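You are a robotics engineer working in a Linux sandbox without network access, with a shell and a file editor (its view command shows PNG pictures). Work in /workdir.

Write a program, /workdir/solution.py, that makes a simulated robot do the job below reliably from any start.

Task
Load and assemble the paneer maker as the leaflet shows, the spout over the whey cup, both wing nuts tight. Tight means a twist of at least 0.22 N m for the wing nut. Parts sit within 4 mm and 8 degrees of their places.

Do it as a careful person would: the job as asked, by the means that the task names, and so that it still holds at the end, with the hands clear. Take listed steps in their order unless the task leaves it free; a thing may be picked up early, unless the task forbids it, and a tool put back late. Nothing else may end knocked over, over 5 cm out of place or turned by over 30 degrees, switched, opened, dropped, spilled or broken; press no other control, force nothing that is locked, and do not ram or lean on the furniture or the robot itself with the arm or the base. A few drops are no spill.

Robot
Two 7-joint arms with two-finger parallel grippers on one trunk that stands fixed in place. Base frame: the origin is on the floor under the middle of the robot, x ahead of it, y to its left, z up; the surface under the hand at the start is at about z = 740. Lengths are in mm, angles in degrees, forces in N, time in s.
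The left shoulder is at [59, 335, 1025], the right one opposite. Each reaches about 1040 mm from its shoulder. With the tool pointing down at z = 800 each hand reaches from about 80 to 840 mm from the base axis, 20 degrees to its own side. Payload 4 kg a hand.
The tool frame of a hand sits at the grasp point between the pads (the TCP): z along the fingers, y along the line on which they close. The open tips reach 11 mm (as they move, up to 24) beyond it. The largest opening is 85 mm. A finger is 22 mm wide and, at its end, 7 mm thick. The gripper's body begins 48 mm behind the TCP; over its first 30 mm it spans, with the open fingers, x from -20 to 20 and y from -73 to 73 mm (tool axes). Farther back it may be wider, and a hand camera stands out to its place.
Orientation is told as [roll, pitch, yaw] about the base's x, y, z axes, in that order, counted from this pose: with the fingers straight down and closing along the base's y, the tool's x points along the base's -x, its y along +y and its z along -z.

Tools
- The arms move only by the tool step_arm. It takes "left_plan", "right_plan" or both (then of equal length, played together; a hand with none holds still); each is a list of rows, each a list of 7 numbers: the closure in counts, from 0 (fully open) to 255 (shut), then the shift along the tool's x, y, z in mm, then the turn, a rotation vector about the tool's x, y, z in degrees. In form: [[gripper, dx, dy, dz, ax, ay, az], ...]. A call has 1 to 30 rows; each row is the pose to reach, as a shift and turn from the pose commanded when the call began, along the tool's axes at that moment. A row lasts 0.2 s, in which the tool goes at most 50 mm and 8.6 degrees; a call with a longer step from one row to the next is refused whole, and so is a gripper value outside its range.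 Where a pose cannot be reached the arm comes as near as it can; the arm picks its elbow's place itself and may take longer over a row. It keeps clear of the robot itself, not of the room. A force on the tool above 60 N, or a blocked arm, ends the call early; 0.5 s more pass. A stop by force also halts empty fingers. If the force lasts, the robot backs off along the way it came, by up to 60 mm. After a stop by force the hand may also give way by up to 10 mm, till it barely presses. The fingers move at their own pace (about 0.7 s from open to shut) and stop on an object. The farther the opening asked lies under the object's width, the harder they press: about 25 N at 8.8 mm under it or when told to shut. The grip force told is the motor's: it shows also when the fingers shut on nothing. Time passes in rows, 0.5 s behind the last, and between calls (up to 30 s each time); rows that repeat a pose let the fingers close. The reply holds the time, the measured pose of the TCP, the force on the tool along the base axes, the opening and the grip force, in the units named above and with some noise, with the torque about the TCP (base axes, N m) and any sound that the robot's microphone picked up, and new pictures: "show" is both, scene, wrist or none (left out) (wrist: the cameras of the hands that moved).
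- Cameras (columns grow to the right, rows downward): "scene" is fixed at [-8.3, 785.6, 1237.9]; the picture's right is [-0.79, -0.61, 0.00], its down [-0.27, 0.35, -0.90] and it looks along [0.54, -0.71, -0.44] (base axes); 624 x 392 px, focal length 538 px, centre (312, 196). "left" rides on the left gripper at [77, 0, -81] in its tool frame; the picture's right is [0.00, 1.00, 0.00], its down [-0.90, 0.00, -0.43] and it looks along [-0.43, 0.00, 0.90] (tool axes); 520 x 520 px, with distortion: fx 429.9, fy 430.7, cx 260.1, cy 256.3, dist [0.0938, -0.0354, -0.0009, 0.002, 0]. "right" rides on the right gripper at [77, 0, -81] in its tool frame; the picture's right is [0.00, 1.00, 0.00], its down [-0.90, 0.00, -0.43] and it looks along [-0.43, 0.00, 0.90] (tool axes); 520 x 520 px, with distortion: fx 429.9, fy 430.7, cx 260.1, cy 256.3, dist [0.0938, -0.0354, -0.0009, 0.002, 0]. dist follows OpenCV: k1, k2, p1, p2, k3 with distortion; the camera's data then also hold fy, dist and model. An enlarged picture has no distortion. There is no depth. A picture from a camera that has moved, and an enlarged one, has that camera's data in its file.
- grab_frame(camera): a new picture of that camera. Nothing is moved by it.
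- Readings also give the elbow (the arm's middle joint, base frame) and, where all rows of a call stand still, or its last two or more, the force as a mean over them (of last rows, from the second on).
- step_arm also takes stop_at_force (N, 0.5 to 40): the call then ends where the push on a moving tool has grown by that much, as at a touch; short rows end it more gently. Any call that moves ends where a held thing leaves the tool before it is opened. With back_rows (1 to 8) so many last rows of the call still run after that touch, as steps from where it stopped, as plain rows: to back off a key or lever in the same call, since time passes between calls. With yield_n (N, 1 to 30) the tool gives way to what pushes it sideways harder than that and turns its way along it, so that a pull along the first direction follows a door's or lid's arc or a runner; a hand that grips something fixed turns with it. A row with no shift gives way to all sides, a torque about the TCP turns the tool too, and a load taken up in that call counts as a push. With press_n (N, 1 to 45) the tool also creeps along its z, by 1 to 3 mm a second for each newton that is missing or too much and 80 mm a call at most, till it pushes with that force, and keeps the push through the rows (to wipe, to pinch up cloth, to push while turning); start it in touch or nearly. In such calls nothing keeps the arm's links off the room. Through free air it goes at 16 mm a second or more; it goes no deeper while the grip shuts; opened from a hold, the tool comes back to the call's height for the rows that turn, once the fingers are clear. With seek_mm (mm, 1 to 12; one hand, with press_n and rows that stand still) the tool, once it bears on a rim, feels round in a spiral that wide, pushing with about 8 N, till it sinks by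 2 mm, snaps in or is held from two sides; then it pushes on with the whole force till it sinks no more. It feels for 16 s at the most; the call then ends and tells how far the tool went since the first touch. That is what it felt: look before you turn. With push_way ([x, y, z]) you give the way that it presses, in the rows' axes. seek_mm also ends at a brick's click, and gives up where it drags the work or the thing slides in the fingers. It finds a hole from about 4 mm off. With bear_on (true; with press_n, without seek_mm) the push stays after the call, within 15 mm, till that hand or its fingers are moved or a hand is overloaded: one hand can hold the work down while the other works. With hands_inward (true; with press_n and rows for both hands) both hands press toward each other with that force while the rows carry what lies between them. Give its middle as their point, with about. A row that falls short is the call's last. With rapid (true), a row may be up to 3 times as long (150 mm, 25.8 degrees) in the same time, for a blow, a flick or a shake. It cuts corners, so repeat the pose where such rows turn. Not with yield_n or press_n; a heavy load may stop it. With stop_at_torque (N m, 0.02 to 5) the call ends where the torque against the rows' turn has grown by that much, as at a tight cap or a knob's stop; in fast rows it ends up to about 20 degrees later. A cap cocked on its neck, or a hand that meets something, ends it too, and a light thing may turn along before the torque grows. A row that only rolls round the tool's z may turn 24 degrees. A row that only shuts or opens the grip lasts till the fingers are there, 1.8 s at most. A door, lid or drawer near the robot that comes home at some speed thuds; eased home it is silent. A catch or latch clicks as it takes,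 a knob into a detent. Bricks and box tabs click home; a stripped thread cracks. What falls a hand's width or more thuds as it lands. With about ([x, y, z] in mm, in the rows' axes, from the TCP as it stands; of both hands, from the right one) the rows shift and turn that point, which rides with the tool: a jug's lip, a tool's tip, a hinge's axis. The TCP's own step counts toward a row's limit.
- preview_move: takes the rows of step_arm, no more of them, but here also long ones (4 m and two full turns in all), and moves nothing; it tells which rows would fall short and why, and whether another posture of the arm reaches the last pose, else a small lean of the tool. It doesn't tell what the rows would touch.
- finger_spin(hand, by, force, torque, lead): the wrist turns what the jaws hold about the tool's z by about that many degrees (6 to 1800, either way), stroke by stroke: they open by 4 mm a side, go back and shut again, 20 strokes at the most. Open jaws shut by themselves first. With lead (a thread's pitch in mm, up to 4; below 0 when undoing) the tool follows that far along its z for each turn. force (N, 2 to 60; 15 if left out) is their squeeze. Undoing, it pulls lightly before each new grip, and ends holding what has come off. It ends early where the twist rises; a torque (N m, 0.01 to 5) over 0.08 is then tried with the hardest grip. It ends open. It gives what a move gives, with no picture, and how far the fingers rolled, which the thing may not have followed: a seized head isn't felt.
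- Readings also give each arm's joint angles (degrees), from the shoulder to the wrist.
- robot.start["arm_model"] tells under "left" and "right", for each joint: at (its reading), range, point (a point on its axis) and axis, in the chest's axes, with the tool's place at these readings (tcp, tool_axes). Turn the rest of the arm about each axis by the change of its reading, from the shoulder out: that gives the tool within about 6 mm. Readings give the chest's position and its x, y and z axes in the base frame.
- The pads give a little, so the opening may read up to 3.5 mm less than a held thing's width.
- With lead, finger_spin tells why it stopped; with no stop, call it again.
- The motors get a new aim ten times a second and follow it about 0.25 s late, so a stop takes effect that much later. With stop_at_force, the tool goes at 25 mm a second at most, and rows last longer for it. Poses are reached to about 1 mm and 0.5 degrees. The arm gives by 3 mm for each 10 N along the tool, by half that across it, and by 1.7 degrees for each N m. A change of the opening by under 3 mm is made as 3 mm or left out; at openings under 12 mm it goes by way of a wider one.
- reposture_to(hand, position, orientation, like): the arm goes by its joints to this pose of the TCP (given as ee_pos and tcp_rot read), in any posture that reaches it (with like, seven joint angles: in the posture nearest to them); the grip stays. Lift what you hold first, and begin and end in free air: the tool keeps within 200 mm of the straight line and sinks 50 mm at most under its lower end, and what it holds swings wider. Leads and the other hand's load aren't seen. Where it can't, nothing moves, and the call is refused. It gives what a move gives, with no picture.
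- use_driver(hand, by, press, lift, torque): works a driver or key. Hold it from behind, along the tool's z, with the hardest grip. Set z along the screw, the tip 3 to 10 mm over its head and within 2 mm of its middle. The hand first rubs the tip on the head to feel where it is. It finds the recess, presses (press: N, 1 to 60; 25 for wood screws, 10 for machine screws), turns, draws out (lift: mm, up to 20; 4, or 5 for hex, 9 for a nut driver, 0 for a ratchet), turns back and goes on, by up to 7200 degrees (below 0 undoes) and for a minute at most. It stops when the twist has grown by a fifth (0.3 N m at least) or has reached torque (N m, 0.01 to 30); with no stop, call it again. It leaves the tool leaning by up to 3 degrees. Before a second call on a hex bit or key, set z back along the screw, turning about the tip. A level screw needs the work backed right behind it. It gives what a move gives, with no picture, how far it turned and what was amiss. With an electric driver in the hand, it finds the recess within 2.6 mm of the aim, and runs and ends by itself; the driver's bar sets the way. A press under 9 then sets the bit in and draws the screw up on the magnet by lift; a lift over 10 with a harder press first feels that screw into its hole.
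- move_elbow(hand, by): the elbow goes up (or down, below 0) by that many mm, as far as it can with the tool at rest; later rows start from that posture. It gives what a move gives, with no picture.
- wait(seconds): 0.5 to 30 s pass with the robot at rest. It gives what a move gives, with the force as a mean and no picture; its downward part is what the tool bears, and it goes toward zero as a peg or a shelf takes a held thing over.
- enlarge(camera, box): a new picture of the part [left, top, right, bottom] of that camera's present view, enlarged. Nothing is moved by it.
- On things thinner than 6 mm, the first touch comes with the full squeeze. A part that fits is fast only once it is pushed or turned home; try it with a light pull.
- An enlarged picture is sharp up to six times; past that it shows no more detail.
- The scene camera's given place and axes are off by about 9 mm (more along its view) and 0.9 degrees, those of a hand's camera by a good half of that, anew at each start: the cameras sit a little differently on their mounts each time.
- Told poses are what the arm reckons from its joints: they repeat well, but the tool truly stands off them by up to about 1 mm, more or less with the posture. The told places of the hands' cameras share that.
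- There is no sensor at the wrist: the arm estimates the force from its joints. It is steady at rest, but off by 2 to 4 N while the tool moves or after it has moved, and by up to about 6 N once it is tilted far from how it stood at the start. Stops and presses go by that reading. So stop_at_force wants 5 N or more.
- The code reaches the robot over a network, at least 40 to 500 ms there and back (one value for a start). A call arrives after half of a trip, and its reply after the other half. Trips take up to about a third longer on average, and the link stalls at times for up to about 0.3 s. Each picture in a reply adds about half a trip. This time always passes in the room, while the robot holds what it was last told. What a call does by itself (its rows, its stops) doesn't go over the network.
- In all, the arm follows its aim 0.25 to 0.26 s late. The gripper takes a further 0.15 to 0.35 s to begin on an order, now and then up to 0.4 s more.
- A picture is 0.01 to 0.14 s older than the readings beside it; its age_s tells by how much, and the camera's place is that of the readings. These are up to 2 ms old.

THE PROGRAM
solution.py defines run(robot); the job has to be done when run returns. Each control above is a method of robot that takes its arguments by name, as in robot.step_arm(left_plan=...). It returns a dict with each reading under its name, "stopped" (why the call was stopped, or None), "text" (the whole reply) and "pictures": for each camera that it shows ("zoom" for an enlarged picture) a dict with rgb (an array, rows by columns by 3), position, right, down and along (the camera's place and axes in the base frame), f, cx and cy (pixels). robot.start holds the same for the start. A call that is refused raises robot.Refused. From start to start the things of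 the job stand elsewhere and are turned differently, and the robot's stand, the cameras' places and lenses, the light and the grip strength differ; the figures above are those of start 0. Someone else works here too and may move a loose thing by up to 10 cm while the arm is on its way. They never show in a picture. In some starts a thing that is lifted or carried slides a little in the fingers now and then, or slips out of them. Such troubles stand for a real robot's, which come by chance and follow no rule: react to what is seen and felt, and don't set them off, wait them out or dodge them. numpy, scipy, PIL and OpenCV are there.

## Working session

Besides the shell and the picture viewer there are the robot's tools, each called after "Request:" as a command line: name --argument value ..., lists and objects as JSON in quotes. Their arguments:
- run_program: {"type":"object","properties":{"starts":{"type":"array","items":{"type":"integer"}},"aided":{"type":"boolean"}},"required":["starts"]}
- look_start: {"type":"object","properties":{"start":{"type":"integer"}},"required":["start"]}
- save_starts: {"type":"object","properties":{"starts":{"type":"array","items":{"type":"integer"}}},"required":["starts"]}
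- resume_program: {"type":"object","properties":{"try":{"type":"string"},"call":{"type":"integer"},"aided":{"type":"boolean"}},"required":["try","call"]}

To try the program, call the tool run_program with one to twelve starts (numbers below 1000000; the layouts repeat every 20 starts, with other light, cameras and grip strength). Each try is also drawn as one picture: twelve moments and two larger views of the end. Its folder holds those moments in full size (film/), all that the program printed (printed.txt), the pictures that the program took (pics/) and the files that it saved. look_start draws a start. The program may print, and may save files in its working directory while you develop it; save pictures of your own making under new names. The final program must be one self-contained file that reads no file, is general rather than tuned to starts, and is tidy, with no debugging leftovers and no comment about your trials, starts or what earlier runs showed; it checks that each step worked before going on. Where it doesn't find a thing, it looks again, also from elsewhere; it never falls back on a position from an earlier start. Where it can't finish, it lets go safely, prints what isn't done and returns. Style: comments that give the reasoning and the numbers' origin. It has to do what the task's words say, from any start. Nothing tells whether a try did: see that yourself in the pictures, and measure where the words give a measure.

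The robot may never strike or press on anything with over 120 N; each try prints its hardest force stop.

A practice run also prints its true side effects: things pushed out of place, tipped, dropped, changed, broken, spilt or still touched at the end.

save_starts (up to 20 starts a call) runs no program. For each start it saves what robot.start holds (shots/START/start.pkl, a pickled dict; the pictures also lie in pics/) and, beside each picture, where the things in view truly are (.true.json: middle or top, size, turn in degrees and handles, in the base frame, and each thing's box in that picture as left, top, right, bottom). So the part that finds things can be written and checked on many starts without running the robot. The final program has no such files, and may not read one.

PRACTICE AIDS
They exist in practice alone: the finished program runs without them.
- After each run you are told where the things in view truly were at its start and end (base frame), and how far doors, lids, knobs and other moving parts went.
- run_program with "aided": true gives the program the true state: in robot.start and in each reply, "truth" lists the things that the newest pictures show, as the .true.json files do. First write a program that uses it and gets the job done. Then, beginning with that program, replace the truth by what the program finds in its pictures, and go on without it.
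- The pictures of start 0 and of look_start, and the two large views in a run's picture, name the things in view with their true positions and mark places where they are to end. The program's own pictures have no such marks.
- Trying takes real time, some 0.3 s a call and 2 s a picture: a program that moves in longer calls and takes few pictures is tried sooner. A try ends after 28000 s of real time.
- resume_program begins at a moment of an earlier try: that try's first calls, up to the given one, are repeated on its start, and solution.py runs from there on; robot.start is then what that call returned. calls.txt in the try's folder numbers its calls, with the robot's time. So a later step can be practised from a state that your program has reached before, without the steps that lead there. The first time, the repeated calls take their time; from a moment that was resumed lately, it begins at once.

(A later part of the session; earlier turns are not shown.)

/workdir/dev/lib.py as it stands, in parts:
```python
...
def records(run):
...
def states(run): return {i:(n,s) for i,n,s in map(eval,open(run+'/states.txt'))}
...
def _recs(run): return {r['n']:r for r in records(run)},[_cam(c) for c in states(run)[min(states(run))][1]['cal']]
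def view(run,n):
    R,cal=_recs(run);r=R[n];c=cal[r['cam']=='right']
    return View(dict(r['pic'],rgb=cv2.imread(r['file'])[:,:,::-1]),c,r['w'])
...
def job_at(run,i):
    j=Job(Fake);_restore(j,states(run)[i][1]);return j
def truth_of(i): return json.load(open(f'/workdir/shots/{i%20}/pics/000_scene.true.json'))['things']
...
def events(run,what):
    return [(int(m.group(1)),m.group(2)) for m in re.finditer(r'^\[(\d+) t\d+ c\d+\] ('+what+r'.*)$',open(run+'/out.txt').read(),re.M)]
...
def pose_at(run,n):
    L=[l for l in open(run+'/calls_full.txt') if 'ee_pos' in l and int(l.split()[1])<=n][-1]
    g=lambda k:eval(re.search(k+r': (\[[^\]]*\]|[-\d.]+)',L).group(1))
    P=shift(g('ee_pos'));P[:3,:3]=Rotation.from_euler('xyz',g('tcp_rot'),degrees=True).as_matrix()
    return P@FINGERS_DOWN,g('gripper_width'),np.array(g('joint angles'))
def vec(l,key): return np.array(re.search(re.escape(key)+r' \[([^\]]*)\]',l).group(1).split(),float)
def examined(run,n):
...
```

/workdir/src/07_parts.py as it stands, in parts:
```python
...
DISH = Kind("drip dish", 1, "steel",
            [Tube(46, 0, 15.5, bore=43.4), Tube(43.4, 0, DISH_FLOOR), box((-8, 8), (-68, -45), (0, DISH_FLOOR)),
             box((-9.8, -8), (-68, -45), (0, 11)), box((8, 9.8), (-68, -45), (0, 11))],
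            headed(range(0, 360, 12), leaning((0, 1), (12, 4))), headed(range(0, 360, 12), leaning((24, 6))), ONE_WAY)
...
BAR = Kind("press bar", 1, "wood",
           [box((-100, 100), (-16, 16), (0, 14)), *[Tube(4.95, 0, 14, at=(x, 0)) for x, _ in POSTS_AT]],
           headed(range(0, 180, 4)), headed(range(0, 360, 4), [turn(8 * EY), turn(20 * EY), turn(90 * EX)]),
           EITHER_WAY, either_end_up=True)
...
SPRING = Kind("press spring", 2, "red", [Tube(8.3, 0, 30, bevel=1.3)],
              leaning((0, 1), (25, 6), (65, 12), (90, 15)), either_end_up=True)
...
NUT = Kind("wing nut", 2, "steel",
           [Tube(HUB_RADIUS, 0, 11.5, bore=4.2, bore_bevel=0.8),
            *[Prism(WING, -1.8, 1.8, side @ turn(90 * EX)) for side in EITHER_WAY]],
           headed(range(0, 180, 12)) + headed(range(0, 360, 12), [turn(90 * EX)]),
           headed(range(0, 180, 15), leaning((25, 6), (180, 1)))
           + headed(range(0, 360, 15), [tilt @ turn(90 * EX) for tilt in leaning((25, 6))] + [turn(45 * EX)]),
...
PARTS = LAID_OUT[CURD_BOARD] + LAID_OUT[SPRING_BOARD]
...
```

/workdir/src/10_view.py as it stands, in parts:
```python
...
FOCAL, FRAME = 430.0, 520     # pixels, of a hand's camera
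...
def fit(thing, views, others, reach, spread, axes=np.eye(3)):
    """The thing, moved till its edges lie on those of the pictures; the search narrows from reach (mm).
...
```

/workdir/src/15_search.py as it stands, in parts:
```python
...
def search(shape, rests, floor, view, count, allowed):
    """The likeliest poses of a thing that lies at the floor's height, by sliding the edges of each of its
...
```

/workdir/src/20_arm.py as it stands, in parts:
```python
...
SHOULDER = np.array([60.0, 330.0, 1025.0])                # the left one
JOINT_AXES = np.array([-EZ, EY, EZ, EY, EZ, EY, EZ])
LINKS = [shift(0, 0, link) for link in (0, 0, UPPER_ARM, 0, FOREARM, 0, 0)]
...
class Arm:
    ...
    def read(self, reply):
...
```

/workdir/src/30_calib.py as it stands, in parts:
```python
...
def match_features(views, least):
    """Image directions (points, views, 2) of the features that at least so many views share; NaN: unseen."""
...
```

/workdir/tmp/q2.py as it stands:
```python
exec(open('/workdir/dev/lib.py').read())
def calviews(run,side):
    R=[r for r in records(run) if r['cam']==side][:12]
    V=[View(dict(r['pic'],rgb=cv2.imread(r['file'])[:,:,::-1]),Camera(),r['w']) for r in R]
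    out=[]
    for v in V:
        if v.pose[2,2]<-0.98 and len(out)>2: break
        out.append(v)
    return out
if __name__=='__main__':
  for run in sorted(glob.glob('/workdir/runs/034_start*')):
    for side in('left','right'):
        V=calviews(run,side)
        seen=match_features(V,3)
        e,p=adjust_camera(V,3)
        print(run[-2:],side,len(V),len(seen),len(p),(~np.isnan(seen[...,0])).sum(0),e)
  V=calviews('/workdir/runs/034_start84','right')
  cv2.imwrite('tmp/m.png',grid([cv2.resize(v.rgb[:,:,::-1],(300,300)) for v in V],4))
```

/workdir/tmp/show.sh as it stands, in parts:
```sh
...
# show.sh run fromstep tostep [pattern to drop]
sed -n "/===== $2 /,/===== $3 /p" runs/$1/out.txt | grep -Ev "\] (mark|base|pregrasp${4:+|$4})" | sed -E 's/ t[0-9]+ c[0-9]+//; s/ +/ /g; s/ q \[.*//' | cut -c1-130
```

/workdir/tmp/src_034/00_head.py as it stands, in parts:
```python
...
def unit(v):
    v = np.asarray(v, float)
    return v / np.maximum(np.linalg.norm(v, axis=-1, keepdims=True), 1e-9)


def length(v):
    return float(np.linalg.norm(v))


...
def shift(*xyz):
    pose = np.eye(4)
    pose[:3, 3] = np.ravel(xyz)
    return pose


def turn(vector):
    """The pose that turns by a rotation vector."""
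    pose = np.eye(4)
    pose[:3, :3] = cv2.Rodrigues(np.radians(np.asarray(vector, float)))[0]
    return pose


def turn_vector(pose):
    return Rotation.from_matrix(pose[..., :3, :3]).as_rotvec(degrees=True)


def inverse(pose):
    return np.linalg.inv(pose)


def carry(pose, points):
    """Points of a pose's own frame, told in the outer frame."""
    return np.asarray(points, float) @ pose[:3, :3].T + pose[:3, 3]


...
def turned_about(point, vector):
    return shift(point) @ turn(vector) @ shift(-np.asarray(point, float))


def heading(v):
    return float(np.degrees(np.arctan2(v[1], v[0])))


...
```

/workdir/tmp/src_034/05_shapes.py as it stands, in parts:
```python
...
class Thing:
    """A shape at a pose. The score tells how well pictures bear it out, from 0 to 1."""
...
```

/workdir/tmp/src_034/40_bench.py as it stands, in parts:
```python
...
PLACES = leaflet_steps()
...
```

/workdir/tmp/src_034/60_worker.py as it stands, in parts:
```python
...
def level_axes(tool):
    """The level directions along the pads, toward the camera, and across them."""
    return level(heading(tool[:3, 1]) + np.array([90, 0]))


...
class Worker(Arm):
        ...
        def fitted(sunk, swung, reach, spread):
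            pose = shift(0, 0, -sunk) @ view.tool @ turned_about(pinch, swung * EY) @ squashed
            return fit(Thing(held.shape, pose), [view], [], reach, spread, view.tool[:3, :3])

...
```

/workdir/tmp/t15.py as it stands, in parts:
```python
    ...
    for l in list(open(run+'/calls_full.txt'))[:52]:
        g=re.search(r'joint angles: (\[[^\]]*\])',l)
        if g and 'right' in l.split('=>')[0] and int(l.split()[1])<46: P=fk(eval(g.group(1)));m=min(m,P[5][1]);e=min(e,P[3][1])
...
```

```bash
cd /workdir && sed -n '/===== 1 /,/===== 8/p' runs/041_start134/out.txt | grep -v "plan\|elbow" | cut -c1-128 | sed -E 's/ t[0-9]+ c[0-9]+//' | awk '!/lower/ || /left 0.0/' | head -100
```

```text
[98] step ===== 1 drip dish
[103] base left s=0.39 [577.93  17.29 740.  ] moved [-0.61 -1.97 -0.01] -0.17
[103] mark s=0.51 moved [-0.86  0.2   0.56] at [  0.75 -58.11  20.9 ]
[103] mark s=0.42 moved [-0.73 -0.14 -1.21] at [ 0.33 24.86 49.14]
[107] examine drip dish s=0.35 [702.5 452.6 752. ] tilt 7 moved [18.97 10.76 -3.9 ] gap -3.6
[110] pregrasp s=0.02 [-0.74 -0.68  0.  ] q [-25.  58. -30.  63.  20.  66.  45.]
Trying again: the drip dish is no longer where it was.
[115] examine drip dish s=0.38 [718.8 525.4 745.8] tilt 0 moved [16.31 72.74 -6.13] gap -1.9
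[118] pregrasp s=0.38 [-0.69 -0.14 -0.02] q [-32.  62. -36.  58.  34.  69.  92.]
[120] grip left 0.0 w 4.8 g 34.2 miss [ 0.13  0.1  -0.06] F [0.3 2.6 2.8]
[124] hold drip dish s=0.31 d [0.19 0.01 0.01] r [ 0.02 -1.13 -0.03]
[124] goal s= 0.28 d(tool) [ 0.73 -0.93  0.01] q [ 23.  52. -26.  66.  22.  66.  -2.]
[126] lower (0, 0) left 0.0 of 8.5 miss [-0.18 -0.43  1.68] F [2.1 1.4 5.6] 
[135] base left s=0.24 [575.2   16.91 740.  ] moved [2.12 1.74 0.  ] -0.09
[135] inspect drip dish s=0.29 off [-2.52 -1.56  1.69] tilt 5.3
[141] base left s=0.24 [576.46  16.97 740.  ] moved [-1.08 -0.72 -0.  ] 0.17
[141] inspect drip dish s=0.31 off [-1.19 -1.11  1.85] tilt 5.2
[147] base left s=0.24 [576.7   17.34 740.  ] moved [ 0.02 -0.46  0.  ] -0.80
[147] mark s=0.13 moved [ 0.25 -0.15 -0.8 ] at [ 0.04 24.86 48.34]
[147] inspect drip dish s=0.31 off [-2.04 -0.57  1.34] tilt 5.6
Trying again: the drip dish does not sit right.
[151] examine drip dish s=0.39 [562.7   5.5 800.2] tilt 5 moved [-7.5   0.9   2.41] gap -2.1
[154] pregrasp s=0.33 [-1.07  0.65 -0.01] q [ 24.  50.  -8.  64.  -2.  73. -74.]
Trying again: the fingers met something 9 mm short of the drip dish.
[161] examine drip dish s=0.38 [561.4   5.9 799.4] tilt 4 moved [-1.3   0.4  -0.77] gap -2.7
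[165] pregrasp s=0.32 [ 0.09 -0.94  0.  ] q [  29.   42.    8.   83.  -20.   44. -133.]
Trying again: the fingers met something 3 mm short of the drip dish.
[172] examine drip dish s=0.34 [560.8   5.  799.2] tilt 4 moved [-0.59 -0.89 -0.16] gap -2.2
[175] pregrasp s=0.42 [ 0.87  0.44 -0.  ] q [ 35.  63. -19.  41.  21.  92.   9.]
[177] grip left 0.0 w 4.4 g 33.9 miss [-1.11  3.08  2.37] F [-5.1  9.   8.2]
[180] hold drip dish s=0.36 d [ 0.88 -0.05  0.27] r [ 0.95 -2.24 -0.86]
[180] goal s= 0.22 d(tool) [1.24 0.29 0.09] q [ 27.  52. -29.  68.  33.  72.  47.]
[182] lower (0, 0) left 0.0 of 8.5 miss [ 0.86  0.08 -0.22] F [0.7 0.9 0.6] 
[191] base left s=0.23 [576.49  16.89 740.  ] moved [-0.06  0.5   0.  ] -0.17
[191] inspect drip dish s=0.44 off [-1.19  0.85 -2.26] tilt 1.2
[201] base left s=0.34 [577.81  17.25 740.  ] moved [-0.96 -0.98 -0.  ] 0.84
[201] mark s=0.44 moved [ 0.1   0.26 -0.64] at [ 0.38 24.59 48.5 ]
[201] inspect drip dish s=0.33 off [ 0.85  2.48 -3.25] tilt 0.0
[207] base left s=0.23 [577.1   17.08 740.  ] moved [0.52 0.51 0.  ] -0.75
[207] inspect drip dish s=0.43 off [-0.96  1.49 -2.18] tilt 1.3
Trying again: the drip dish does not sit right.
[211] examine drip dish s=0.44 [570.6   3.3 795.9] tilt 0 moved [ 1.68 -1.34 -1.93] gap -1.8
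[214] pregrasp s=0.52 [-0.26  0.02 -0.09] q [ 32.  58. -22.  50.  20.  84.   7.]
[216] grip left 0.0 w 4.8 g 34.6 miss [0.26 0.01 0.8 ] F [0.7 1.9 3. ]
[219] hold drip dish s=0.33 d [0.68 0.   0.03] r [-0.02  0.61 -0.06]
[219] goal s= 0.29 d(tool) [ 1.36 -0.8  -0.01] q [ 29.  58. -21.  53.  19.  82.  -0.]
[221] lower (0, 0) left 0.0 of 8.5 miss [-0.02 -0.16 -0.45] F [ 3.1  0.6 -0.6] 
[234] base left s=0.37 [577.72  16.45 740.  ] moved [-0.89  0.25 -0.  ] 0.82
[234] mark s=0.45 moved [ 0.08  0.04 -0.44] at [ 0.33 24.5  48.06]
[234] inspect drip dish s=0.35 off [-0.85  0.3  -2.15] tilt 0.0
[234] step ===== 2 drain disc
[238] examine drain disc s=0.47 [469.2 346.3 753. ] tilt 1 moved [ 0.33 -1.68 -0.15] gap -1.6
[241] pregrasp s=0.59 [-0.51  0.05 -0.02] q [ -9.  33.  -8. 112.   6.  35.  -9.]
[243] grip left 0.0 w 53.2 g 33.0 miss [-0.02 -0.44 -0.24] F [1.6 1.6 0.4]
[247] hold drain disc s=0.42 d [0.43 0.23 0.02] r [-0.19  1.3   0.02]
[247] goal s= 0.28 0.29 d(tool) [ 1.14 -0.52 -0.18] q [ 20.  54. -30.  65.  26.  67.  41.]
[249] lower (0, 0) left 0.0 of 12 miss [-0.27  0.65  0.32] F [2.9 1.4 1.4] 
[258] base left s=0.23 [578.31  17.12 740.  ] moved [-0.16 -0.89  0.  ] -0.02
[258] inspect drain disc s=0.65 off [-0.25  0.08 -1.7 ] tilt 0.0
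[258] step ===== 3 cake of curd
[262] examine cake of curd s=0.51 [548.  330.4 756.5] tilt 0 moved [ 1.68 -2.06  1.96] gap -1.2
[265] pregrasp s=0.37 [ 0.23  0.55 -0.01] q [-4. 40. -6. 96.  5. 44. -4.]
[267] grip left 0.0 w 46.4 g 4.4 miss [ 0.13 -0.01  0.48] F [2.7 2.4 0.2]
[271] hold cake of curd s=0.57 d [-2.14 -0.25  2.11] r [ 1.47  2.12 -1.65]
[271] goal s= 0.42 d(tool) [ 0.29 -0.27 -0.13] q [ 20.  52. -26.  66.  22.  66.  44.]
[273] lower (0, 0) left 0.0 of 4 miss [-0.35 -0.11 -0.32] F [2.2 2.8 0.9] 
[282] base left s=0.23 [578.4   17.35 740.  ] moved [ 0.02 -0.24 -0.  ] 0.33
[282] inspect cake of curd s=0.65 off [-0.42  0.39 -2.24] tilt 0.0
[282] step ===== 4 drain disc
[287] examine drain disc s=0.57 [570.2 211.3 750.2] tilt 0 moved [-0.18 -3.42 -1.46] gap -3.8
[290] pregrasp s=0.93 [-0.46  1.84  0.  ] q [ 9. 44. -7. 88.  7. 48. -7.]
[292] grip left 0.0 w 53.6 g 34.1 miss [ 0.61 -0.41  1.77] F [2.3 1.2 3.1]
[295] hold drain disc s=0.79 d [ 0.19 -0.39  0.01] r [ 0.13  0.02 -0.01]
[295] goal s= 0.44 d(tool) [-0.68 -0.43 -0.02] q [ 25.  50. -18.  64.  15.  67.  18.]
[297] lower (0, 0) left 0.0 of 2 miss [0.01 0.32 0.37] F [2.4 0.9 1.1] 
[306] base left s=0.24 [577.48  17.51 740.  ] moved [ 0.85  0.33 -0.  ] -0.55
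[306] mark s=0.33 moved [-0.12 -1.07 -0.58] at [-0.13 25.48 47.49]
[306] inspect drain disc s=0.60 off [-1.07 -1.2  -2.67] tilt 0.0
[306] step ===== 5 cake of curd
[310] examine cake of curd s=0.52 [537.1 425.1 755.7] tilt 0 moved [ 0.68 -0.73 -0.39] gap -2.1
[313] pregrasp s=0.41 [-0.13 -0.07 -0.03] q [-15.  40.  -6.  96.   5.  44.  -7.]
[315] grip left 0.0 w 47.3 g 3.4 miss [-0.42 -0.37  0.83] F [2.3 2.  2. ]
[319] hold cake of curd s=0.54 d [-1.85 -0.38  1.39] r [-0.19  2.04 -0.51]
[319] goal s= 0.47 0.49 d(tool) [ 0.51 -0.08 -0.15] q [ 22.  51. -25.  63.  20.  70.  16.]
[321] lower (0, 0) left 0.0 of 2 miss [0.41 0.07 1.23] F [1.  0.1 0. ] 
[330] base left s=0.26 [578.13  17.56 740.  ] moved [-0.54 -0.54 -0.  ] 0.44
[330] mark s=0.40 moved [-0.73 -0.15  0.03] at [ 0.42 25.99 47.51]
[330] inspect cake of curd s=0.53 off [-1.24  0.47 -2.1 ] tilt 4.3
[330] step ===== 6 cheese hoop
[334] examine cheese hoop s=0.38 [684.  272.3 778.7] tilt 0 moved [1.85 0.67 2.61] gap -2.3
[337] pregrasp s=0.30 [-0.67  0.23 -0.04] q [ 2. 53. -9. 60.  7. 68. -5.]
[339] grip left 0.0 w 62.1 g 35.6 miss [-0.01  0.07  0.36] F [ 0.6 -0.1  1.2]
[342] hold cheese hoop s=0.27 d [-0.19  0.15 -0.01] r [ 0.09 -0.24  0.02]
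[342] goal s= 0.51 0.64 d(tool) [-0.72 -0.47 -0.05] q [ 23.  47. -22.  61.  17.  75.  18.]
[345] lower (0, 0) left 0.0 of 48 miss [-0.14 -0.08 -0.29] F [ 0.7 -0.2  0.8] 
[354] base left s=0.26 [577.83  17.56 740.  ] moved [0.37 0.15 0.  ] -0.07
[354] mark s=0.41 moved [ 0.14  0.14 -0.19] at [ 0.37 25.8  47.33]
[354] inspect cheese hoop s=0.47 off [ 0.43 -1.43 -2.15] tilt 0.0
[361] pregrasp s=0.44 [-0.71  0.14 -0.01] q [  5.  32. -15. 109.  13.  42. -13.]
[363] grip left 0.0 w 50.0 g 33.4 miss [-0.23 -0.24  0.13] F [0.6 1.4 0.5]
```

```bash
cd /workdir && export OMP_NUM_THREADS=1 OPENBLAS_NUM_THREADS=1 && sed -n 1,101p src/20_arm.py; cat > tmp/q1.py <<'E'
__name__='x'
exec(open('/workdir/tmp/q2.py').read())
for run,side in (('/workdir/runs/041_start175','right'),):
    R=[r for r in records(run) if r['cam']==side][:8]
    for r,v in zip(R,calviews(run,side)):
        P,w,q=pose_at(run,r['n'])
        print(r['n'],v.tool[:3,3]-P[:3,3],turn_vector(v.tool@inverse(P)),q)
print(truth_of(14)[3])
E
python tmp/q1.py
```

```text
# ---------------------------------------------------------------- the arms

UPPER_ARM, FOREARM, WRIST_TO_TCP = 420.8, 314.3, 309.5    # from the told arm model
SHOULDER = np.array([60.0, 330.0, 1025.0])                # the left one
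JOINT_AXES = np.array([-EZ, EY, EZ, EY, EZ, EY, EZ])
LINKS = [shift(0, 0, link) for link in (0, 0, UPPER_ARM, 0, FOREARM, 0, 0)]
FOREARM_SHAPE = Shape(Tube(46, -FOREARM, 0))
ELBOW_GIRTH = 75.0                                        # how far its housing stands out
# Balls round the wrist, the camera and the palm: their middles in the tool frame, and their radii.
BULGES, GIRTHS = np.array([(0, 0, -WRIST_TO_TCP, 1), (45, 0, -125, 1), (0, 0, -73, 1)]), np.array([55, 78, 80])
# Joint ranges to plan in: inside the told ones, off the stretched elbow and wrist, and off the trunk.
JOINT_LOW = np.array([-150, -60, -90, 16, -125, 14, -160])
JOINT_HIGH = np.array([62, 110, 90, 140, 125, 110, 160])
FULL_OPENING = 85.2


def between(start, end, step, step_angle=7.5, extra_roll=0.0):
    """Poses on the straight way; the tool's z swings the short way while it rolls evenly."""
    lean = swing(start[:3, 2], end[:3, 2])
    rest = inverse(turn(lean) @ start) @ end
    roll = heading(rest[:2, 0]) + extra_roll
    way = end[:3, 3] - start[:3, 3]
    count = int(np.ceil(max(length(way) / step, np.hypot(length(lean), roll) / step_angle, 1)))
    poses = []
    for part in np.arange(1, count + 1) / count:
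        pose = turn(lean * part) @ start @ turn(roll * part * EZ)
        pose[:3, 3] = start[:3, 3] + way * part
        poses.append(pose)
    return poses


class Arm:
    """One arm with its gripper and camera."""

    def __init__(self, robot, side, wall):
        self.robot, self.side, self.wall = robot, side, wall
        self.sign = 1 if side == "left" else -1
        self.mirror = np.diag([1.0, self.sign, 1.0, 1.0])      # the right arm is the left one's mirror image
        self.shoulder = SHOULDER * [1, self.sign, 1]
        self.camera = Camera()
        self.closure = 0.0
        self.read(robot.start)
        self.aim = self.pose

    def read(self, reply):
        self.stopped = reply.get("stopped")
        pose = shift(reply[self.side + "_ee_pos"])
        pose[:3, :3] = Rotation.from_euler("xyz", reply[self.side + "_tcp_rot"], degrees=True).as_matrix()
        self.pose = pose @ FINGERS_DOWN
        self.opening = reply[self.side + "_gripper_width"]
        self.squeeze = reply[self.side + "_gripper_force"]
        self.force = np.array(reply[self.side + "_wrist_force"], float)
        self.torque = np.array(reply[self.side + "_ft_torque"], float)
        self.joints = np.array(reply[self.side + "_joint angles"], float)
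        return reply

    def trim_aim(self):
        """Rows count from the commanded pose, which is not told. The tool comes to rest some 0.3 mm off it,
        anew each time, so the aim is reckoned along and only drawn gently toward the readings."""
        rest = inverse(self.aim) @ self.pose
        self.aim = self.aim @ shift(0.2 * rest[:3, 3]) @ turn(0.4 * turn_vector(rest))

    def posture(self, poses):
        """Joint angles for these tool poses with the elbow straight up (third joint at zero)."""
        poses = self.mirror @ np.reshape(poses, (-1, 4, 4)) @ self.mirror
        wrist = poses[:, :3, 3] - WRIST_TO_TCP * poses[:, :3, 2] - SHOULDER
        around = np.arctan2(wrist[:, 1], wrist[:, 0])
        bend = ((wrist ** 2).sum(1) - UPPER_ARM ** 2 - FOREARM ** 2) / (2 * UPPER_ARM * FOREARM)
        elbow = np.arccos(np.clip(bend, -1, 1))
        lift = (np.arctan2(np.hypot(wrist[:, 0], wrist[:, 1]), wrist[:, 2])
                - np.arctan2(FOREARM * np.sin(elbow), UPPER_ARM + FOREARM * np.cos(elbow)))
        forearm = Rotation.from_euler("ZY", np.column_stack([around, lift + elbow])).as_matrix()
        hand = forearm.transpose(0, 2, 1) @ poses[:, :3, :3] * [-1, -1, 1]
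        return np.degrees(np.column_stack([
            -around, lift, np.zeros(len(poses)), elbow, np.arctan2(hand[:, 1, 2], hand[:, 0, 2]),
            np.arccos(np.clip(hand[:, 2, 2], -1, 1)), np.arctan2(hand[:, 2, 1], -hand[:, 2, 0])]))

    def leeway(self, poses):
        """How many degrees the joints stay inside their ranges at these poses; 2 mm from the wall count as one."""
        joints = self.posture(poses)
        bulges = (np.reshape(poses, (-1, 4, 4))[:, :3] @ BULGES.T).transpose(0, 2, 1)
        return np.minimum(np.minimum(joints - JOINT_LOW, JOINT_HIGH - joints).min(1),
                          (self.wall.distance(bulges) - GIRTHS).min(1) / 2)

    def elbows(self, poses):
        """Where the elbow will be at each pose. The robot gets there by the least change of its joints,
        which swings the elbow far aside when the hand rolls."""
        joints, places = self.joints.copy(), []
        for wanted in self.mirror @ np.array(poses) @ self.mirror @ shift(0, 0, -WRIST_TO_TCP) @ turn(180 * EZ):
            for _ in range(2):
                frames = np.array(list(itertools.accumulate(
                    (turn(angle * axis) @ link for angle, axis, link in zip(joints, JOINT_AXES, LINKS)),
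                    np.matmul, initial=shift(SHOULDER))))
                axes = np.einsum("nij,nj->ni", frames[:-1, :3, :3], JOINT_AXES)
                rates = np.hstack([np.radians(np.cross(axes, (frames[-1] - frames[:-1])[:, :3, 3])), axes])
                miss = np.r_[(wanted - frames[-1])[:3, 3], turn_vector(wanted @ inverse(frames[-1]))]
                joints += rates @ np.linalg.solve(rates.T @ rates + 0.01 * np.eye(6), miss)
            places.append(frames[3, :3, 3])
        return carry(self.mirror, places)
31 [-0.46 -0.06 -1.49] [-0.    0.    0.03] [ 15.    5.4  -1.2  92.4  -1.1  57.3 153. ]
33 [-0.34  0.28 -1.68] [ 0.02  0.02 -0.04] [ 32.5  11.8  -0.8  84.6  11.4  61.3 122.4]
35 [ 0.27  1.68 -0.29] [-0.04  0.06  0.07] [ -4.4  21.6  -1.1  84.7 -50.5  54.2 113.2]
37 [-0.01  0.79 -1.68] [-0.08  0.01 -0.01] [ 42.   44.1   2.5  33.6  14.8  90.1 103.3]
39 [ 2.16 -1.13 -0.01] [-0.05 -0.   -0.01] [ 17.7  13.3   1.3  94.1   7.3  26.4 -48.1]
41 [ 2.25 -0.26 -0.02] [-0.04  0.01 -0.02] [ 52.1  31.8   1.7  72.9  55.4  60.6 -69.8]
43 [ 0.8  -1.67 -0.6 ] [-0.03  0.03  0.03] [  34.1   37.1    2.1   58.2   27.9   67.8 -126.1]
45 [-0.87 -0.31 -1.71] [-0.08 -0.02  0.1 ] [  -2.2   36.    -1.4   50.5  -21.5   85.6 -154.5]
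{'name': 'drain disc', 'centre': [571.0, 212.0, 754.0], 'size': [54.0, 54.0, 8.0], 'yaw': -56.0, 'tilt': 0, 'foot_top_z': [750.0, 758.0], 'box': [247, 233, 277, 250]}
```

```bash
cd /workdir && export OMP_NUM_THREADS=1 OPENBLAS_NUM_THREADS=1 && cat > tmp/q5.py <<'E'
__name__='x'
exec(open('/workdir/tmp/q2.py').read())
def screws(q,side):
    M=np.diag([1.0,1 if side=='left' else -1,1,1])
    fr=np.array(list(itertools.accumulate((turn(a*ax)@l for a,ax,l in zip(q,JOINT_AXES,LINKS)),np.matmul,initial=shift(SHOULDER))))
    ax=np.einsum("nij,nj->ni",fr[:-1,:3,:3],JOINT_AXES)
    return carry(M,fr[:-1,:3,3]),ax@M[:3,:3]*M[1,1]
def rates(q,side,at):
    P,A=screws(q,side);return np.hstack([np.radians(np.cross(A,at-P)),A])   # 7x6
def corrected(T,d): return shift(d[:3])@turned_about(T[:3,3],d[3:])@T
def adj(views,seen,RT,sq,sp=(0.2,0.03)):
    told = np.array([view.told for view in views]);n=RT.shape[1]
    spread = np.r_[[5,5,10], [0.5] * 3, np.ones(n)*sq, ([sp[0]] * 3 + [sp[1]] * 3) * len(views)]
    def misses(x):
        shown = ~np.isnan(seen[..., 0])
        cameras = np.array([corrected(T,x[6:6+n]@r)@shift(e[:3]) @ turn(e[3:]) for T,r,e in zip(told,RT,x[:6] + x[6+n:].reshape(-1, 6))])
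        axes, eyes = cameras[:, :3, :3], cameras[:, :3, 3]
        flat = np.nan_to_num(seen)
        rays = unit(np.einsum("vij,nvj->nvi", axes, np.dstack([flat, np.ones(shown.shape)])))
        across = (np.eye(3) - rays[..., None] * rays[..., None, :]) * shown[..., None, None]
        points = np.linalg.solve(across.sum(1) + 1e-9 * np.eye(3), np.einsum("nvij,vj->ni", across, eyes)[..., None])[..., 0]
        local = np.einsum("vji,nvj->nvi", axes, points[:, None] - eyes)
        return FOCAL * (local[..., :2] / local[..., 2:] - flat) * shown[..., None], points
    x = np.zeros(len(spread))
    for limit in (30, 3, 1, 0.6):
        seen = seen[np.abs(misses(x)[0]).max((1, 2)) < limit]
        shown = ~np.isnan(seen)
        r = least_squares(lambda x: np.r_[misses(x)[0][shown] / 0.3, x / spread], x, x_scale=spread, loss="soft_l1", f_scale=3, max_nfev=12);x=r.x
    return x,((x/spread)[6+n:]**2).sum(),misses(x)[0][shown].std()
if len(sys.argv)>1:
  for a in sys.argv[1:]:
    r,side=a.split(':');run='/workdir/runs/'+r
    V=calviews(run,side);seen=match_features(V,3);Q=[pose_at(run,r['n'])[2] for r in [r for r in records(run) if r['cam']==side][:len(V)]]
    RT=np.array([rates(q,side,v.eye) for q,v in zip(Q,V)])
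    for name,rt,sq in(('none',RT,1e-4),('joints',RT,0.15),('baserot',np.array([np.eye(6)[3:]]*len(V)),0.2)):
        x,chi,res=adj(V,seen,rt,sq);print(a,name,x[:6],x[6:6+rt.shape[1]],'chi %.0f res %.3f'%(chi,res))
E
python tmp/q5.py 041_start134:left 034_start87:right 041_start102:right 041_start129:left 041_start131:right
```

```text
041_start134:left none [ 2.88 -1.8  -0.5  -0.4  -0.56 -0.27] [-0. -0. -0. -0. -0.  0.  0.] chi 188 res 0.171
041_start134:left joints [ 3.29 -1.65 -3.9  -0.41 -0.51 -0.25] [-0.   -0.11 -0.05 -0.03 -0.17  0.03  0.  ] chi 3 res 0.172
041_start134:left baserot [ 2.79 -1.68 -0.97 -0.42 -0.59  0.01] [-0.35  0.14  0.29] chi 26 res 0.171
034_start87:right none [-1.78 -1.83  6.26  0.34 -0.31  0.83] [ 0.  0. -0.  0. -0.  0. -0.] chi 90 res 0.181
034_start87:right joints [-1.87 -1.06  3.63  0.27 -0.27  0.82] [ 0.    0.08  0.03 -0.1  -0.07  0.22 -0.07] chi 13 res 0.178
034_start87:right baserot [-1.7  -1.81  5.97  0.35 -0.28  0.69] [ 0.03  0.05 -0.22] chi 64 res 0.182
041_start102:right none [ 1.71 -2.86 -6.65  0.01 -0.23 -0.06] [ 0.  0. -0.  0. -0.  0. -0.] chi 29 res 0.164
041_start102:right joints [ 1.68 -2.56 -7.27 -0.   -0.23 -0.04] [-0.   -0.05 -0.04  0.14 -0.01  0.03 -0.01] chi 9 res 0.165
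041_start102:right baserot [ 1.65 -2.84 -6.24  0.01 -0.23 -0.05] [0.03 0.1  0.07] chi 24 res 0.164
041_start129:left none [ 0.79  5.21  6.62 -0.05 -0.47 -0.18] [ 0. -0.  0.  0.  0.  0.  0.] chi 10 res 0.160
041_start129:left joints [ 0.76  5.39  6.19 -0.06 -0.49 -0.21] [ 0.   -0.07  0.01  0.03  0.03  0.04  0.  ] chi 3 res 0.159
041_start129:left baserot [ 0.81  5.18  7.15 -0.05 -0.48 -0.21] [ 0.08  0.05 -0.01] chi 6 res 0.160
041_start131:right none [-0.28  2.24  9.73  0.62 -0.11  0.21] [-0.  0.  0.  0. -0.  0. -0.] chi 19 res 0.171
041_start131:right joints [-0.27  2.21  9.56  0.6  -0.11  0.22] [ 0.    0.07  0.01  0.04 -0.01 -0.   -0.02] chi 13 res 0.172
041_start131:right baserot [-0.28  2.25 10.21  0.62 -0.12  0.19] [ 0.07 -0.03  0.05] chi 16 res 0.171
```

```bash
cd /workdir && export OMP_NUM_THREADS=1 OPENBLAS_NUM_THREADS=1 && cat > tmp/q6.py <<'E'
import sys;args=sys.argv[1:];sys.argv=sys.argv[:1]
exec(open('/workdir/tmp/q5.py').read())
@functools.cache
def jl(run):
    out=[]
    for l in open(run+'/calls_full.txt'):
        if 'ee_pos' in l: out.append((int(l.split()[1]),np.array(eval(re.search(r'joint angles: (\[[^\]]*\])',l).group(1)))))
    return out
def qat(run,n): return [q for m,q in jl(run) if m<=n][-1]
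tot=collections.defaultdict(list)
for a in args:
    r,side=a.split(':');run='/workdir/runs/'+r.replace('_','_start');side={'l':'left','r':'right'}[side]
    V=calviews(run,side);seen=match_features(V,3);Q=[qat(run,r['n']) for r in [r for r in records(run) if r['cam']==side][:len(V)]]
    RT=np.array([rates(q,side,v.eye) for q,v in zip(Q,V)])
    R,_=_recs(run);ns=sorted(R)
    X={sq:adj(V,seen,RT,sq,sp)[0] for sq,sp in((1e-4,(0.2,0.03)),(0.08,(0.1,0.015)))}
    for name,x,use in(('old',X[1e-4],0),('cam',X[0.08],0),('all',X[0.08],1)):
        def vw(n):
            v=view(run,n);T=corrected(v.told,use*x[6:13]@rates(qat(run,n),side,v.told[:3,3]));v.pose=T@shift(x[:3])@turn(x[3:6]);v.eye=v.pose[:3,3];v.tool=T@inverse(v.camera.mount);v.screens=[Thing(v.screens[0].shape,v.tool)];return v
        Z=[];S=[];Mv=[];ZI=[]
        pre=[n for n,l in events(run,'pregrasp')]
        for n,l in events(run,'examine'):
            if R[n]['cam']!=side or 'tilt 0 ' not in l: continue
            K=[k for k in PARTS if k.name in l][0]
            if K in(DISH,BAR,NUT,SPRING): continue
            m=np.array(re.search(r'\[([^\]]*)\]',l).group(1).split(),float);W=[vw(k) for k in [k for k in ns if k<=n][-2:]]
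            t=Thing(K,shift(m-K.middle))
            for reach in(4,2,1.2): t=fit(t,W,[],reach,(10,10,8,.01,.01,.01))
            z=t.pose[2,3];z-=750 if z>745 else 740
            if abs(z)>5: continue
            Z.append(z);S.append(t.score)
            p=[k for k in pre if n<k<n+7]
            if p:
                u=fit(t,[vw(p[0])],[],2.5,(2,2,.1,.01,.01,.01))
                if u.score>0.3: Mv.append(length(u.middle-t.middle))
        print(a,name,'z %.2f sd %.2f score %.3f close look %.2f'%(np.mean(Z),np.std(Z),np.mean(S),np.sqrt(np.mean(np.square(Mv)))),len(Z))
        tot[name].append([np.mean(Z)**2,np.var(Z),np.mean(S)**2,np.mean(np.square(Mv))])
for k,v in tot.items(): print(k,np.sqrt(np.nanmean(v,0)))
E
(python tmp/q6.py 041_134:l 034_87:r 041_102:r 041_129:l 041_129:r 034_91:l 030_70:l 034_87:l > tmp/a.txt 2>&1 &) ; python tmp/q6.py 041_131:r 041_131:l 041_90:l 041_90:r 034_80:l 034_80:r 034_93:l 034_93:r 034_99:l 034_99:r 034_81:l 034_81:r | tail -3; sleep 5; cat tmp/a.txt
```

```text
old [0.53 0.32 0.67 0.34]
cam [0.58 0.32 0.66 0.37]
all [0.6  0.31 0.67 0.35]
041_134:l old z -2.46 sd 1.05 score 0.477 close look 1.22 4
041_134:l cam z -1.10 sd 0.34 score 0.596 close look 0.57 4
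041_134:l all z -0.20 sd 0.33 score 0.625 close look 0.30 4
034_87:r old z -2.25 sd 0.78 score 0.625 close look 0.77 5
034_87:r cam z -1.16 sd 0.49 score 0.654 close look 0.62 5
034_87:r all z -0.58 sd 0.47 score 0.662 close look 0.37 5
041_102:r old z -1.30 sd 0.61 score 0.709 close look 0.41 5
041_102:r cam z -0.86 sd 0.58 score 0.709 close look 0.41 5
041_102:r all z -0.88 sd 0.51 score 0.729 close look 0.31 5
041_129:l old z -1.21 sd 0.26 score 0.699 close look 0.26 5
041_129:l cam z -1.02 sd 0.32 score 0.674 close look 0.24 5
041_129:l all z -0.54 sd 0.35 score 0.689 close look 0.16 5
041_129:r old z -1.08 sd 0.24 score 0.722 close look 0.15 5
041_129:r cam z -1.10 sd 0.24 score 0.723 close look 0.15 5
041_129:r all z -0.97 sd 0.23 score 0.721 close look 0.15 5
034_91:l old z -0.95 sd 0.28 score 0.574 close look 0.46 3
034_91:l cam z -0.79 sd 0.25 score 0.591 close look 0.32 3
034_91:l all z -0.24 sd 0.13 score 0.657 close look 0.20 3
030_70:l old z -1.08 sd 0.21 score 0.621 close look 0.29 4
030_70:l cam z -0.60 sd 0.30 score 0.595 close look 0.41 4
030_70:l all z -0.05 sd 0.16 score 0.572 close look 0.31 4
034_87:l old z -0.37 sd 0.24 score 0.671 close look 0.37 5
034_87:l cam z -0.42 sd 0.26 score 0.666 close look 0.36 5
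034_87:l all z -0.17 sd 0.24 score 0.678 close look 0.39 5
old [1.48 0.55 0.64 0.59]
cam [0.92 0.37 0.65 0.41]
all [0.56 0.33 0.67 0.29]
```

```bash
cd /workdir && export OMP_NUM_THREADS=1 OPENBLAS_NUM_THREADS=1 && cat > tmp/bias.py <<'E'
exec(open('/workdir/dev/lib.py').read())
D=collections.defaultdict(list)
for run in sorted(r for b in sys.argv[1:] for r in glob.glob('/workdir/runs/%s_start*'%b)):
    if not os.path.exists(run+'/states.txt'): continue
    S=states(run)
    if 9 not in S: continue
    b=job_at(run,8).bench;line=[]
    for i in range(1,8):
        e=lambda w:[(n,l) for n,l in events(run,w) if S[i][0]<n<=S[i+1][0]][-1]
        T=pose_at(run,e('lower')[0])[0];A=level_axes(T)
        off=b.base.pose[:3,:3]@vec(e('inspect')[1],'off')
        ab=b.fitted[PLACES[i]].pose[:3,3]-(b.base.pose@PLACES[i].pose)[:3,3]
        D[i].append([*(A@off),*(A@ab),*vec(e('goal')[1],'d(tool)')[:2],*vec(e('hold')[1],' d')]);line.append(ab[:2].round(1))
    if '041' in run or len(sys.argv)==2: print(run.split('start')[1],'h %.0f'%heading(A[0]),*line)
for i,d in D.items(): print(i,PLACES[i].kind.name[:11],'rel,abs,goal,hold',np.median(d,0).round(1),np.std(d,0).round(1))
E
python tmp/bias.py 030 034 041; cat src/65_nuts.py; grep -n "^def " src/00_head.py | tr '\n' ' '
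```

```text
102 h -43 [1.2 0.3] [ 2.1 -0.3] [ 2.6 -0.7] [ 2.9 -0.8] [ 3.3 -0.1] [2.7 0.1] [ 2.  -0.2]
106 h -14 [-1.  -0.4] [-0.3  0.5] [ 0.2 -1.5] [0.5 1.3] [0.7 0.7] [1.  1.6] [1.  1.6]
108 h -41 [1.1 0.7] [ 0.4 -0.4] [ 1.  -0.7] [0.8 0. ] [ 1.3 -0.4] [0.  0.8] [0.1 0.6]
126 h -14 [-0.5 -0.7] [-0.2 -0.2] [-1.2  0.3] [0.  0.2] [-0.7  0.1] [-0.5  0.6] [-0.4  0.9]
129 h -27 [ 0.5 -1.1] [ 0.6 -0.1] [ 0.4 -0.3] [ 0.7 -0.8] [ 0.8 -0.8] [ 1.1 -1.1] [ 1.4 -1.4]
131 h -54 [ 0.9 -0.1] [-0.  -0.5] [-0.1 -1.9] [ 0.4 -1.2] [-0.5 -1.1] [ 0.9 -1.6] [ 1.1 -1.9]
134 h -61 [ 0.5 -0.1] [0.4 0. ] [ 0.6 -0.5] [2.  0.5] [ 1.8 -0.2] [1.6 1.7] [4.  1.7]
175 h -45 [-0.7 -0.4] [-0.1 -0.6] [ 1.2 -0.7] [-1.  -0.8] [-0.4 -1.1] [-0.1 -0.6] [-0.4 -0.9]
84 h -31 [ 0.4 -0.4] [ 0.4 -0.3] [ 1.3 -0.5] [0.  0.5] [1.  1.3] [-0.3  0.9] [0.1 0.7]
90 h -48 [-0.7 -0.8] [-0.  -0.6] [ 0.4 -1.6] [ 0.9 -0.7] [ 0.6 -0.8] [-0.2 -0.1] [-0.  -0.3]
1 drip dish rel,abs,goal,hold [ 0.2  0.1  0.6  0.   0.1 -0.2  0.7  0.   0. ] [0.6 0.6 0.6 0.6 0.6 0.5 1.8 0.2 0.6]
2 drain disc rel,abs,goal,hold [ 0.4 -0.2  0.4 -0.3  0.1 -0.  -0.2  0.   0. ] [0.5 0.6 0.7 0.6 0.3 0.3 0.3 0.1 0.4]
3 cake of cur rel,abs,goal,hold [ 0.2 -0.   0.5 -0.4 -0.2  0.1 -0.5 -0.   0. ] [0.8 0.5 1.  0.9 0.2 0.2 0.7 0.2 1.3]
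4 drain disc rel,abs,goal,hold [-0.   0.1  0.5  0.  -0.1 -0.  -0.1  0.   0. ] [0.7 0.5 1.  0.8 0.4 0.3 0.3 0.1 0.3]
5 cake of cur rel,abs,goal,hold [ 0.6 -0.1  0.9 -0.6 -0.1 -0.  -0.6  0.   0. ] [0.6 0.6 1.  1.  0.4 0.2 0.6 0.1 0.6]
6 cheese hoop rel,abs,goal,hold [-0.4 -0.1  0.1 -0.5 -0.4 -0.  -0.1 -0.   0. ] [0.7 0.4 1.1 0.9 0.3 0.3 0.3 0.2 2.2]
7 follower rel,abs,goal,hold [ 0.2  0.   0.5 -0.5 -0.  -0.1 -0.2  0.   0. ] [0.4 0.7 1.2 1.2 0.2 0.2 0.5 0.1 0.7]


# ---------------------------------------------------------------- screwing down a wing nut
# A rigid grip would drag the light base about. So the jaws stay loosely round the hub, as a fork,
# and the pads' edges push the wings.

FORK, CLEAR_OF_WINGS = 22, 50     # openings; the hub is 15.4 mm wide and the wings span 39.6 mm
STROKE = 180 + 38                 # half a turn, and the play before the pads' edges meet the wings
BRISK = 12                        # degrees a row; any faster and the whole arm swings to help the wrist
NUT_SEAT = 195.0                  # the top of the washer
# The task asks for 0.22 N m. The twist reads 0.1 N m off, anew after each move, so it has to read well over that
# twice. The wings also pry at the jaws, with about 25 N for each N m, and that has to agree.
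TIGHT_TWIST, TIGHT_SQUEEZE = 0.4, 8.0


def fork_pose(worker, nut):
    """Where the strokes begin: as upright as the arm's reach allows, and with the last joint's range evenly shared."""
    leans = leaning((0, 1), *[(tilt, 12) for tilt in range(4, 25, 4)])
    poses = shift(nut.middle) @ np.array([lean @ spin for lean in leans for spin in ALL_ROUND])
    poses = poses @ FINGERS_DOWN @ shift(0, 0, -tip_reach(FORK))
    passes = [poses @ shift(0, 0, -20)] + [poses @ turn(angle * EZ) for angle in spaced(0, STROKE, 25)]
    pose = easiest(worker, poses, passes, lambda pose: (180 - tilt_of(pose)) / 2.5, np.inf)[1]
    if pose is None:
        raise Setback("the wing nut is out of reach")
    return pose


def follow_nut(worker, nut):
    """The nut as it sits now. It can only have turned and sunk, unless the base has been moved."""
    view = worker.look([nut], 14)
    for turns in (range(0, 180, 10), [0]):
        nut = best_of(fit(Thing(NUT, nut.pose @ turn(angle * EZ)), [view], [], 2, (0.5, 0.5, 2, 0.1, 0.1, 10)) for angle in turns)
    trace("nut", locals())
    if nut.score < SEEN:
        raise Setback("the wing nut is not between the fingers")
    return nut


def rolled(start, pose):
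    """How far the tool has rolled since the start, from -30 to 330 degrees."""
    return (heading((inverse(start) @ pose)[:, 0]) + 30) % 360 - 30


def turn_gently(worker, angle, idle):
    """Turn the fork, and stop if the nut comes tight. idle: what the twist reads without load.
    A stop comes late and a tight nut turns the base along, so after any resistance the steps are small."""
    start, wary, signs = worker.aim, 0, 0
    for _ in range(80):
        rest = angle - rolled(start, worker.aim)
        if rest < (-25 if wary else 2):
            break
        twist = (worker.roll(1.5, 1.5) if wary else worker.roll(min(rest, 28), 4, stop_at_torque=0.4)) - idle
        wary = 8 if worker.stopped or worker.squeeze > 1.7 else max(wary - 1, 0)
        signs += twist > TIGHT_TWIST and worker.squeeze > TIGHT_SQUEEZE
        if signs == 2:
            return True
    return False


def screw_down(worker, nut):
    """Turn a nut on its post till it is tight on the washer. Returns it as it then sits."""
    home = fork_pose(worker, nut)
    worker.set_opening(CLEAR_OF_WINGS)
    worker.travel(home @ shift(0, 0, -20))
    home = shift(-nut.middle) @ home
    idle, tight, resisted = [], False, False
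    for _ in range(24):      # it has 8 mm to go, at 1.25 mm a turn
        nut = follow_nut(worker, nut)
        gap = nut.pose[2, 3] - TABLE - NUT_SEAT
        if tight:
            break
        if worker.feel_to(between(worker.aim, shift(nut.middle) @ home, 4)) > 2.5:
            break
        start = (heading((inverse(worker.aim) @ nut.pose)[:, 0]) + 20) % 180 - 20
        idle.append(worker.roll(start, BRISK))
        worker.set_opening(FORK)
        if gap < 2.5 or resisted:
            tight = turn_gently(worker, STROKE - start, np.mean(idle))
        else:
            worker.roll(STROKE - start, BRISK, stop_at_torque=0.55)
            resisted = bool(worker.stopped)
        worker.set_opening(CLEAR_OF_WINGS)
        idle.append(worker.roll(-rolled(home, worker.aim), BRISK))
    worker.move(worker.aim @ shift(0, 0, -20), 8)
    if not tight or gap > 3.5:
        raise Setback("the wing nut has not come tight on its washer")
    return nut
31:def trace(what, values): 35:def unit(v): 40:def length(v): 44:def angle_between(a, b): 48:def shift(*xyz): 54:def turn(vector): 61:def turn_vector(pose): 65:def inverse(pose): 69:def carry(pose, points): 74:def swing(a, b): 79:def turned_about(point, vector): 83:def heading(v): 87:def level(degrees): 93:def tilt_of(pose): 
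```

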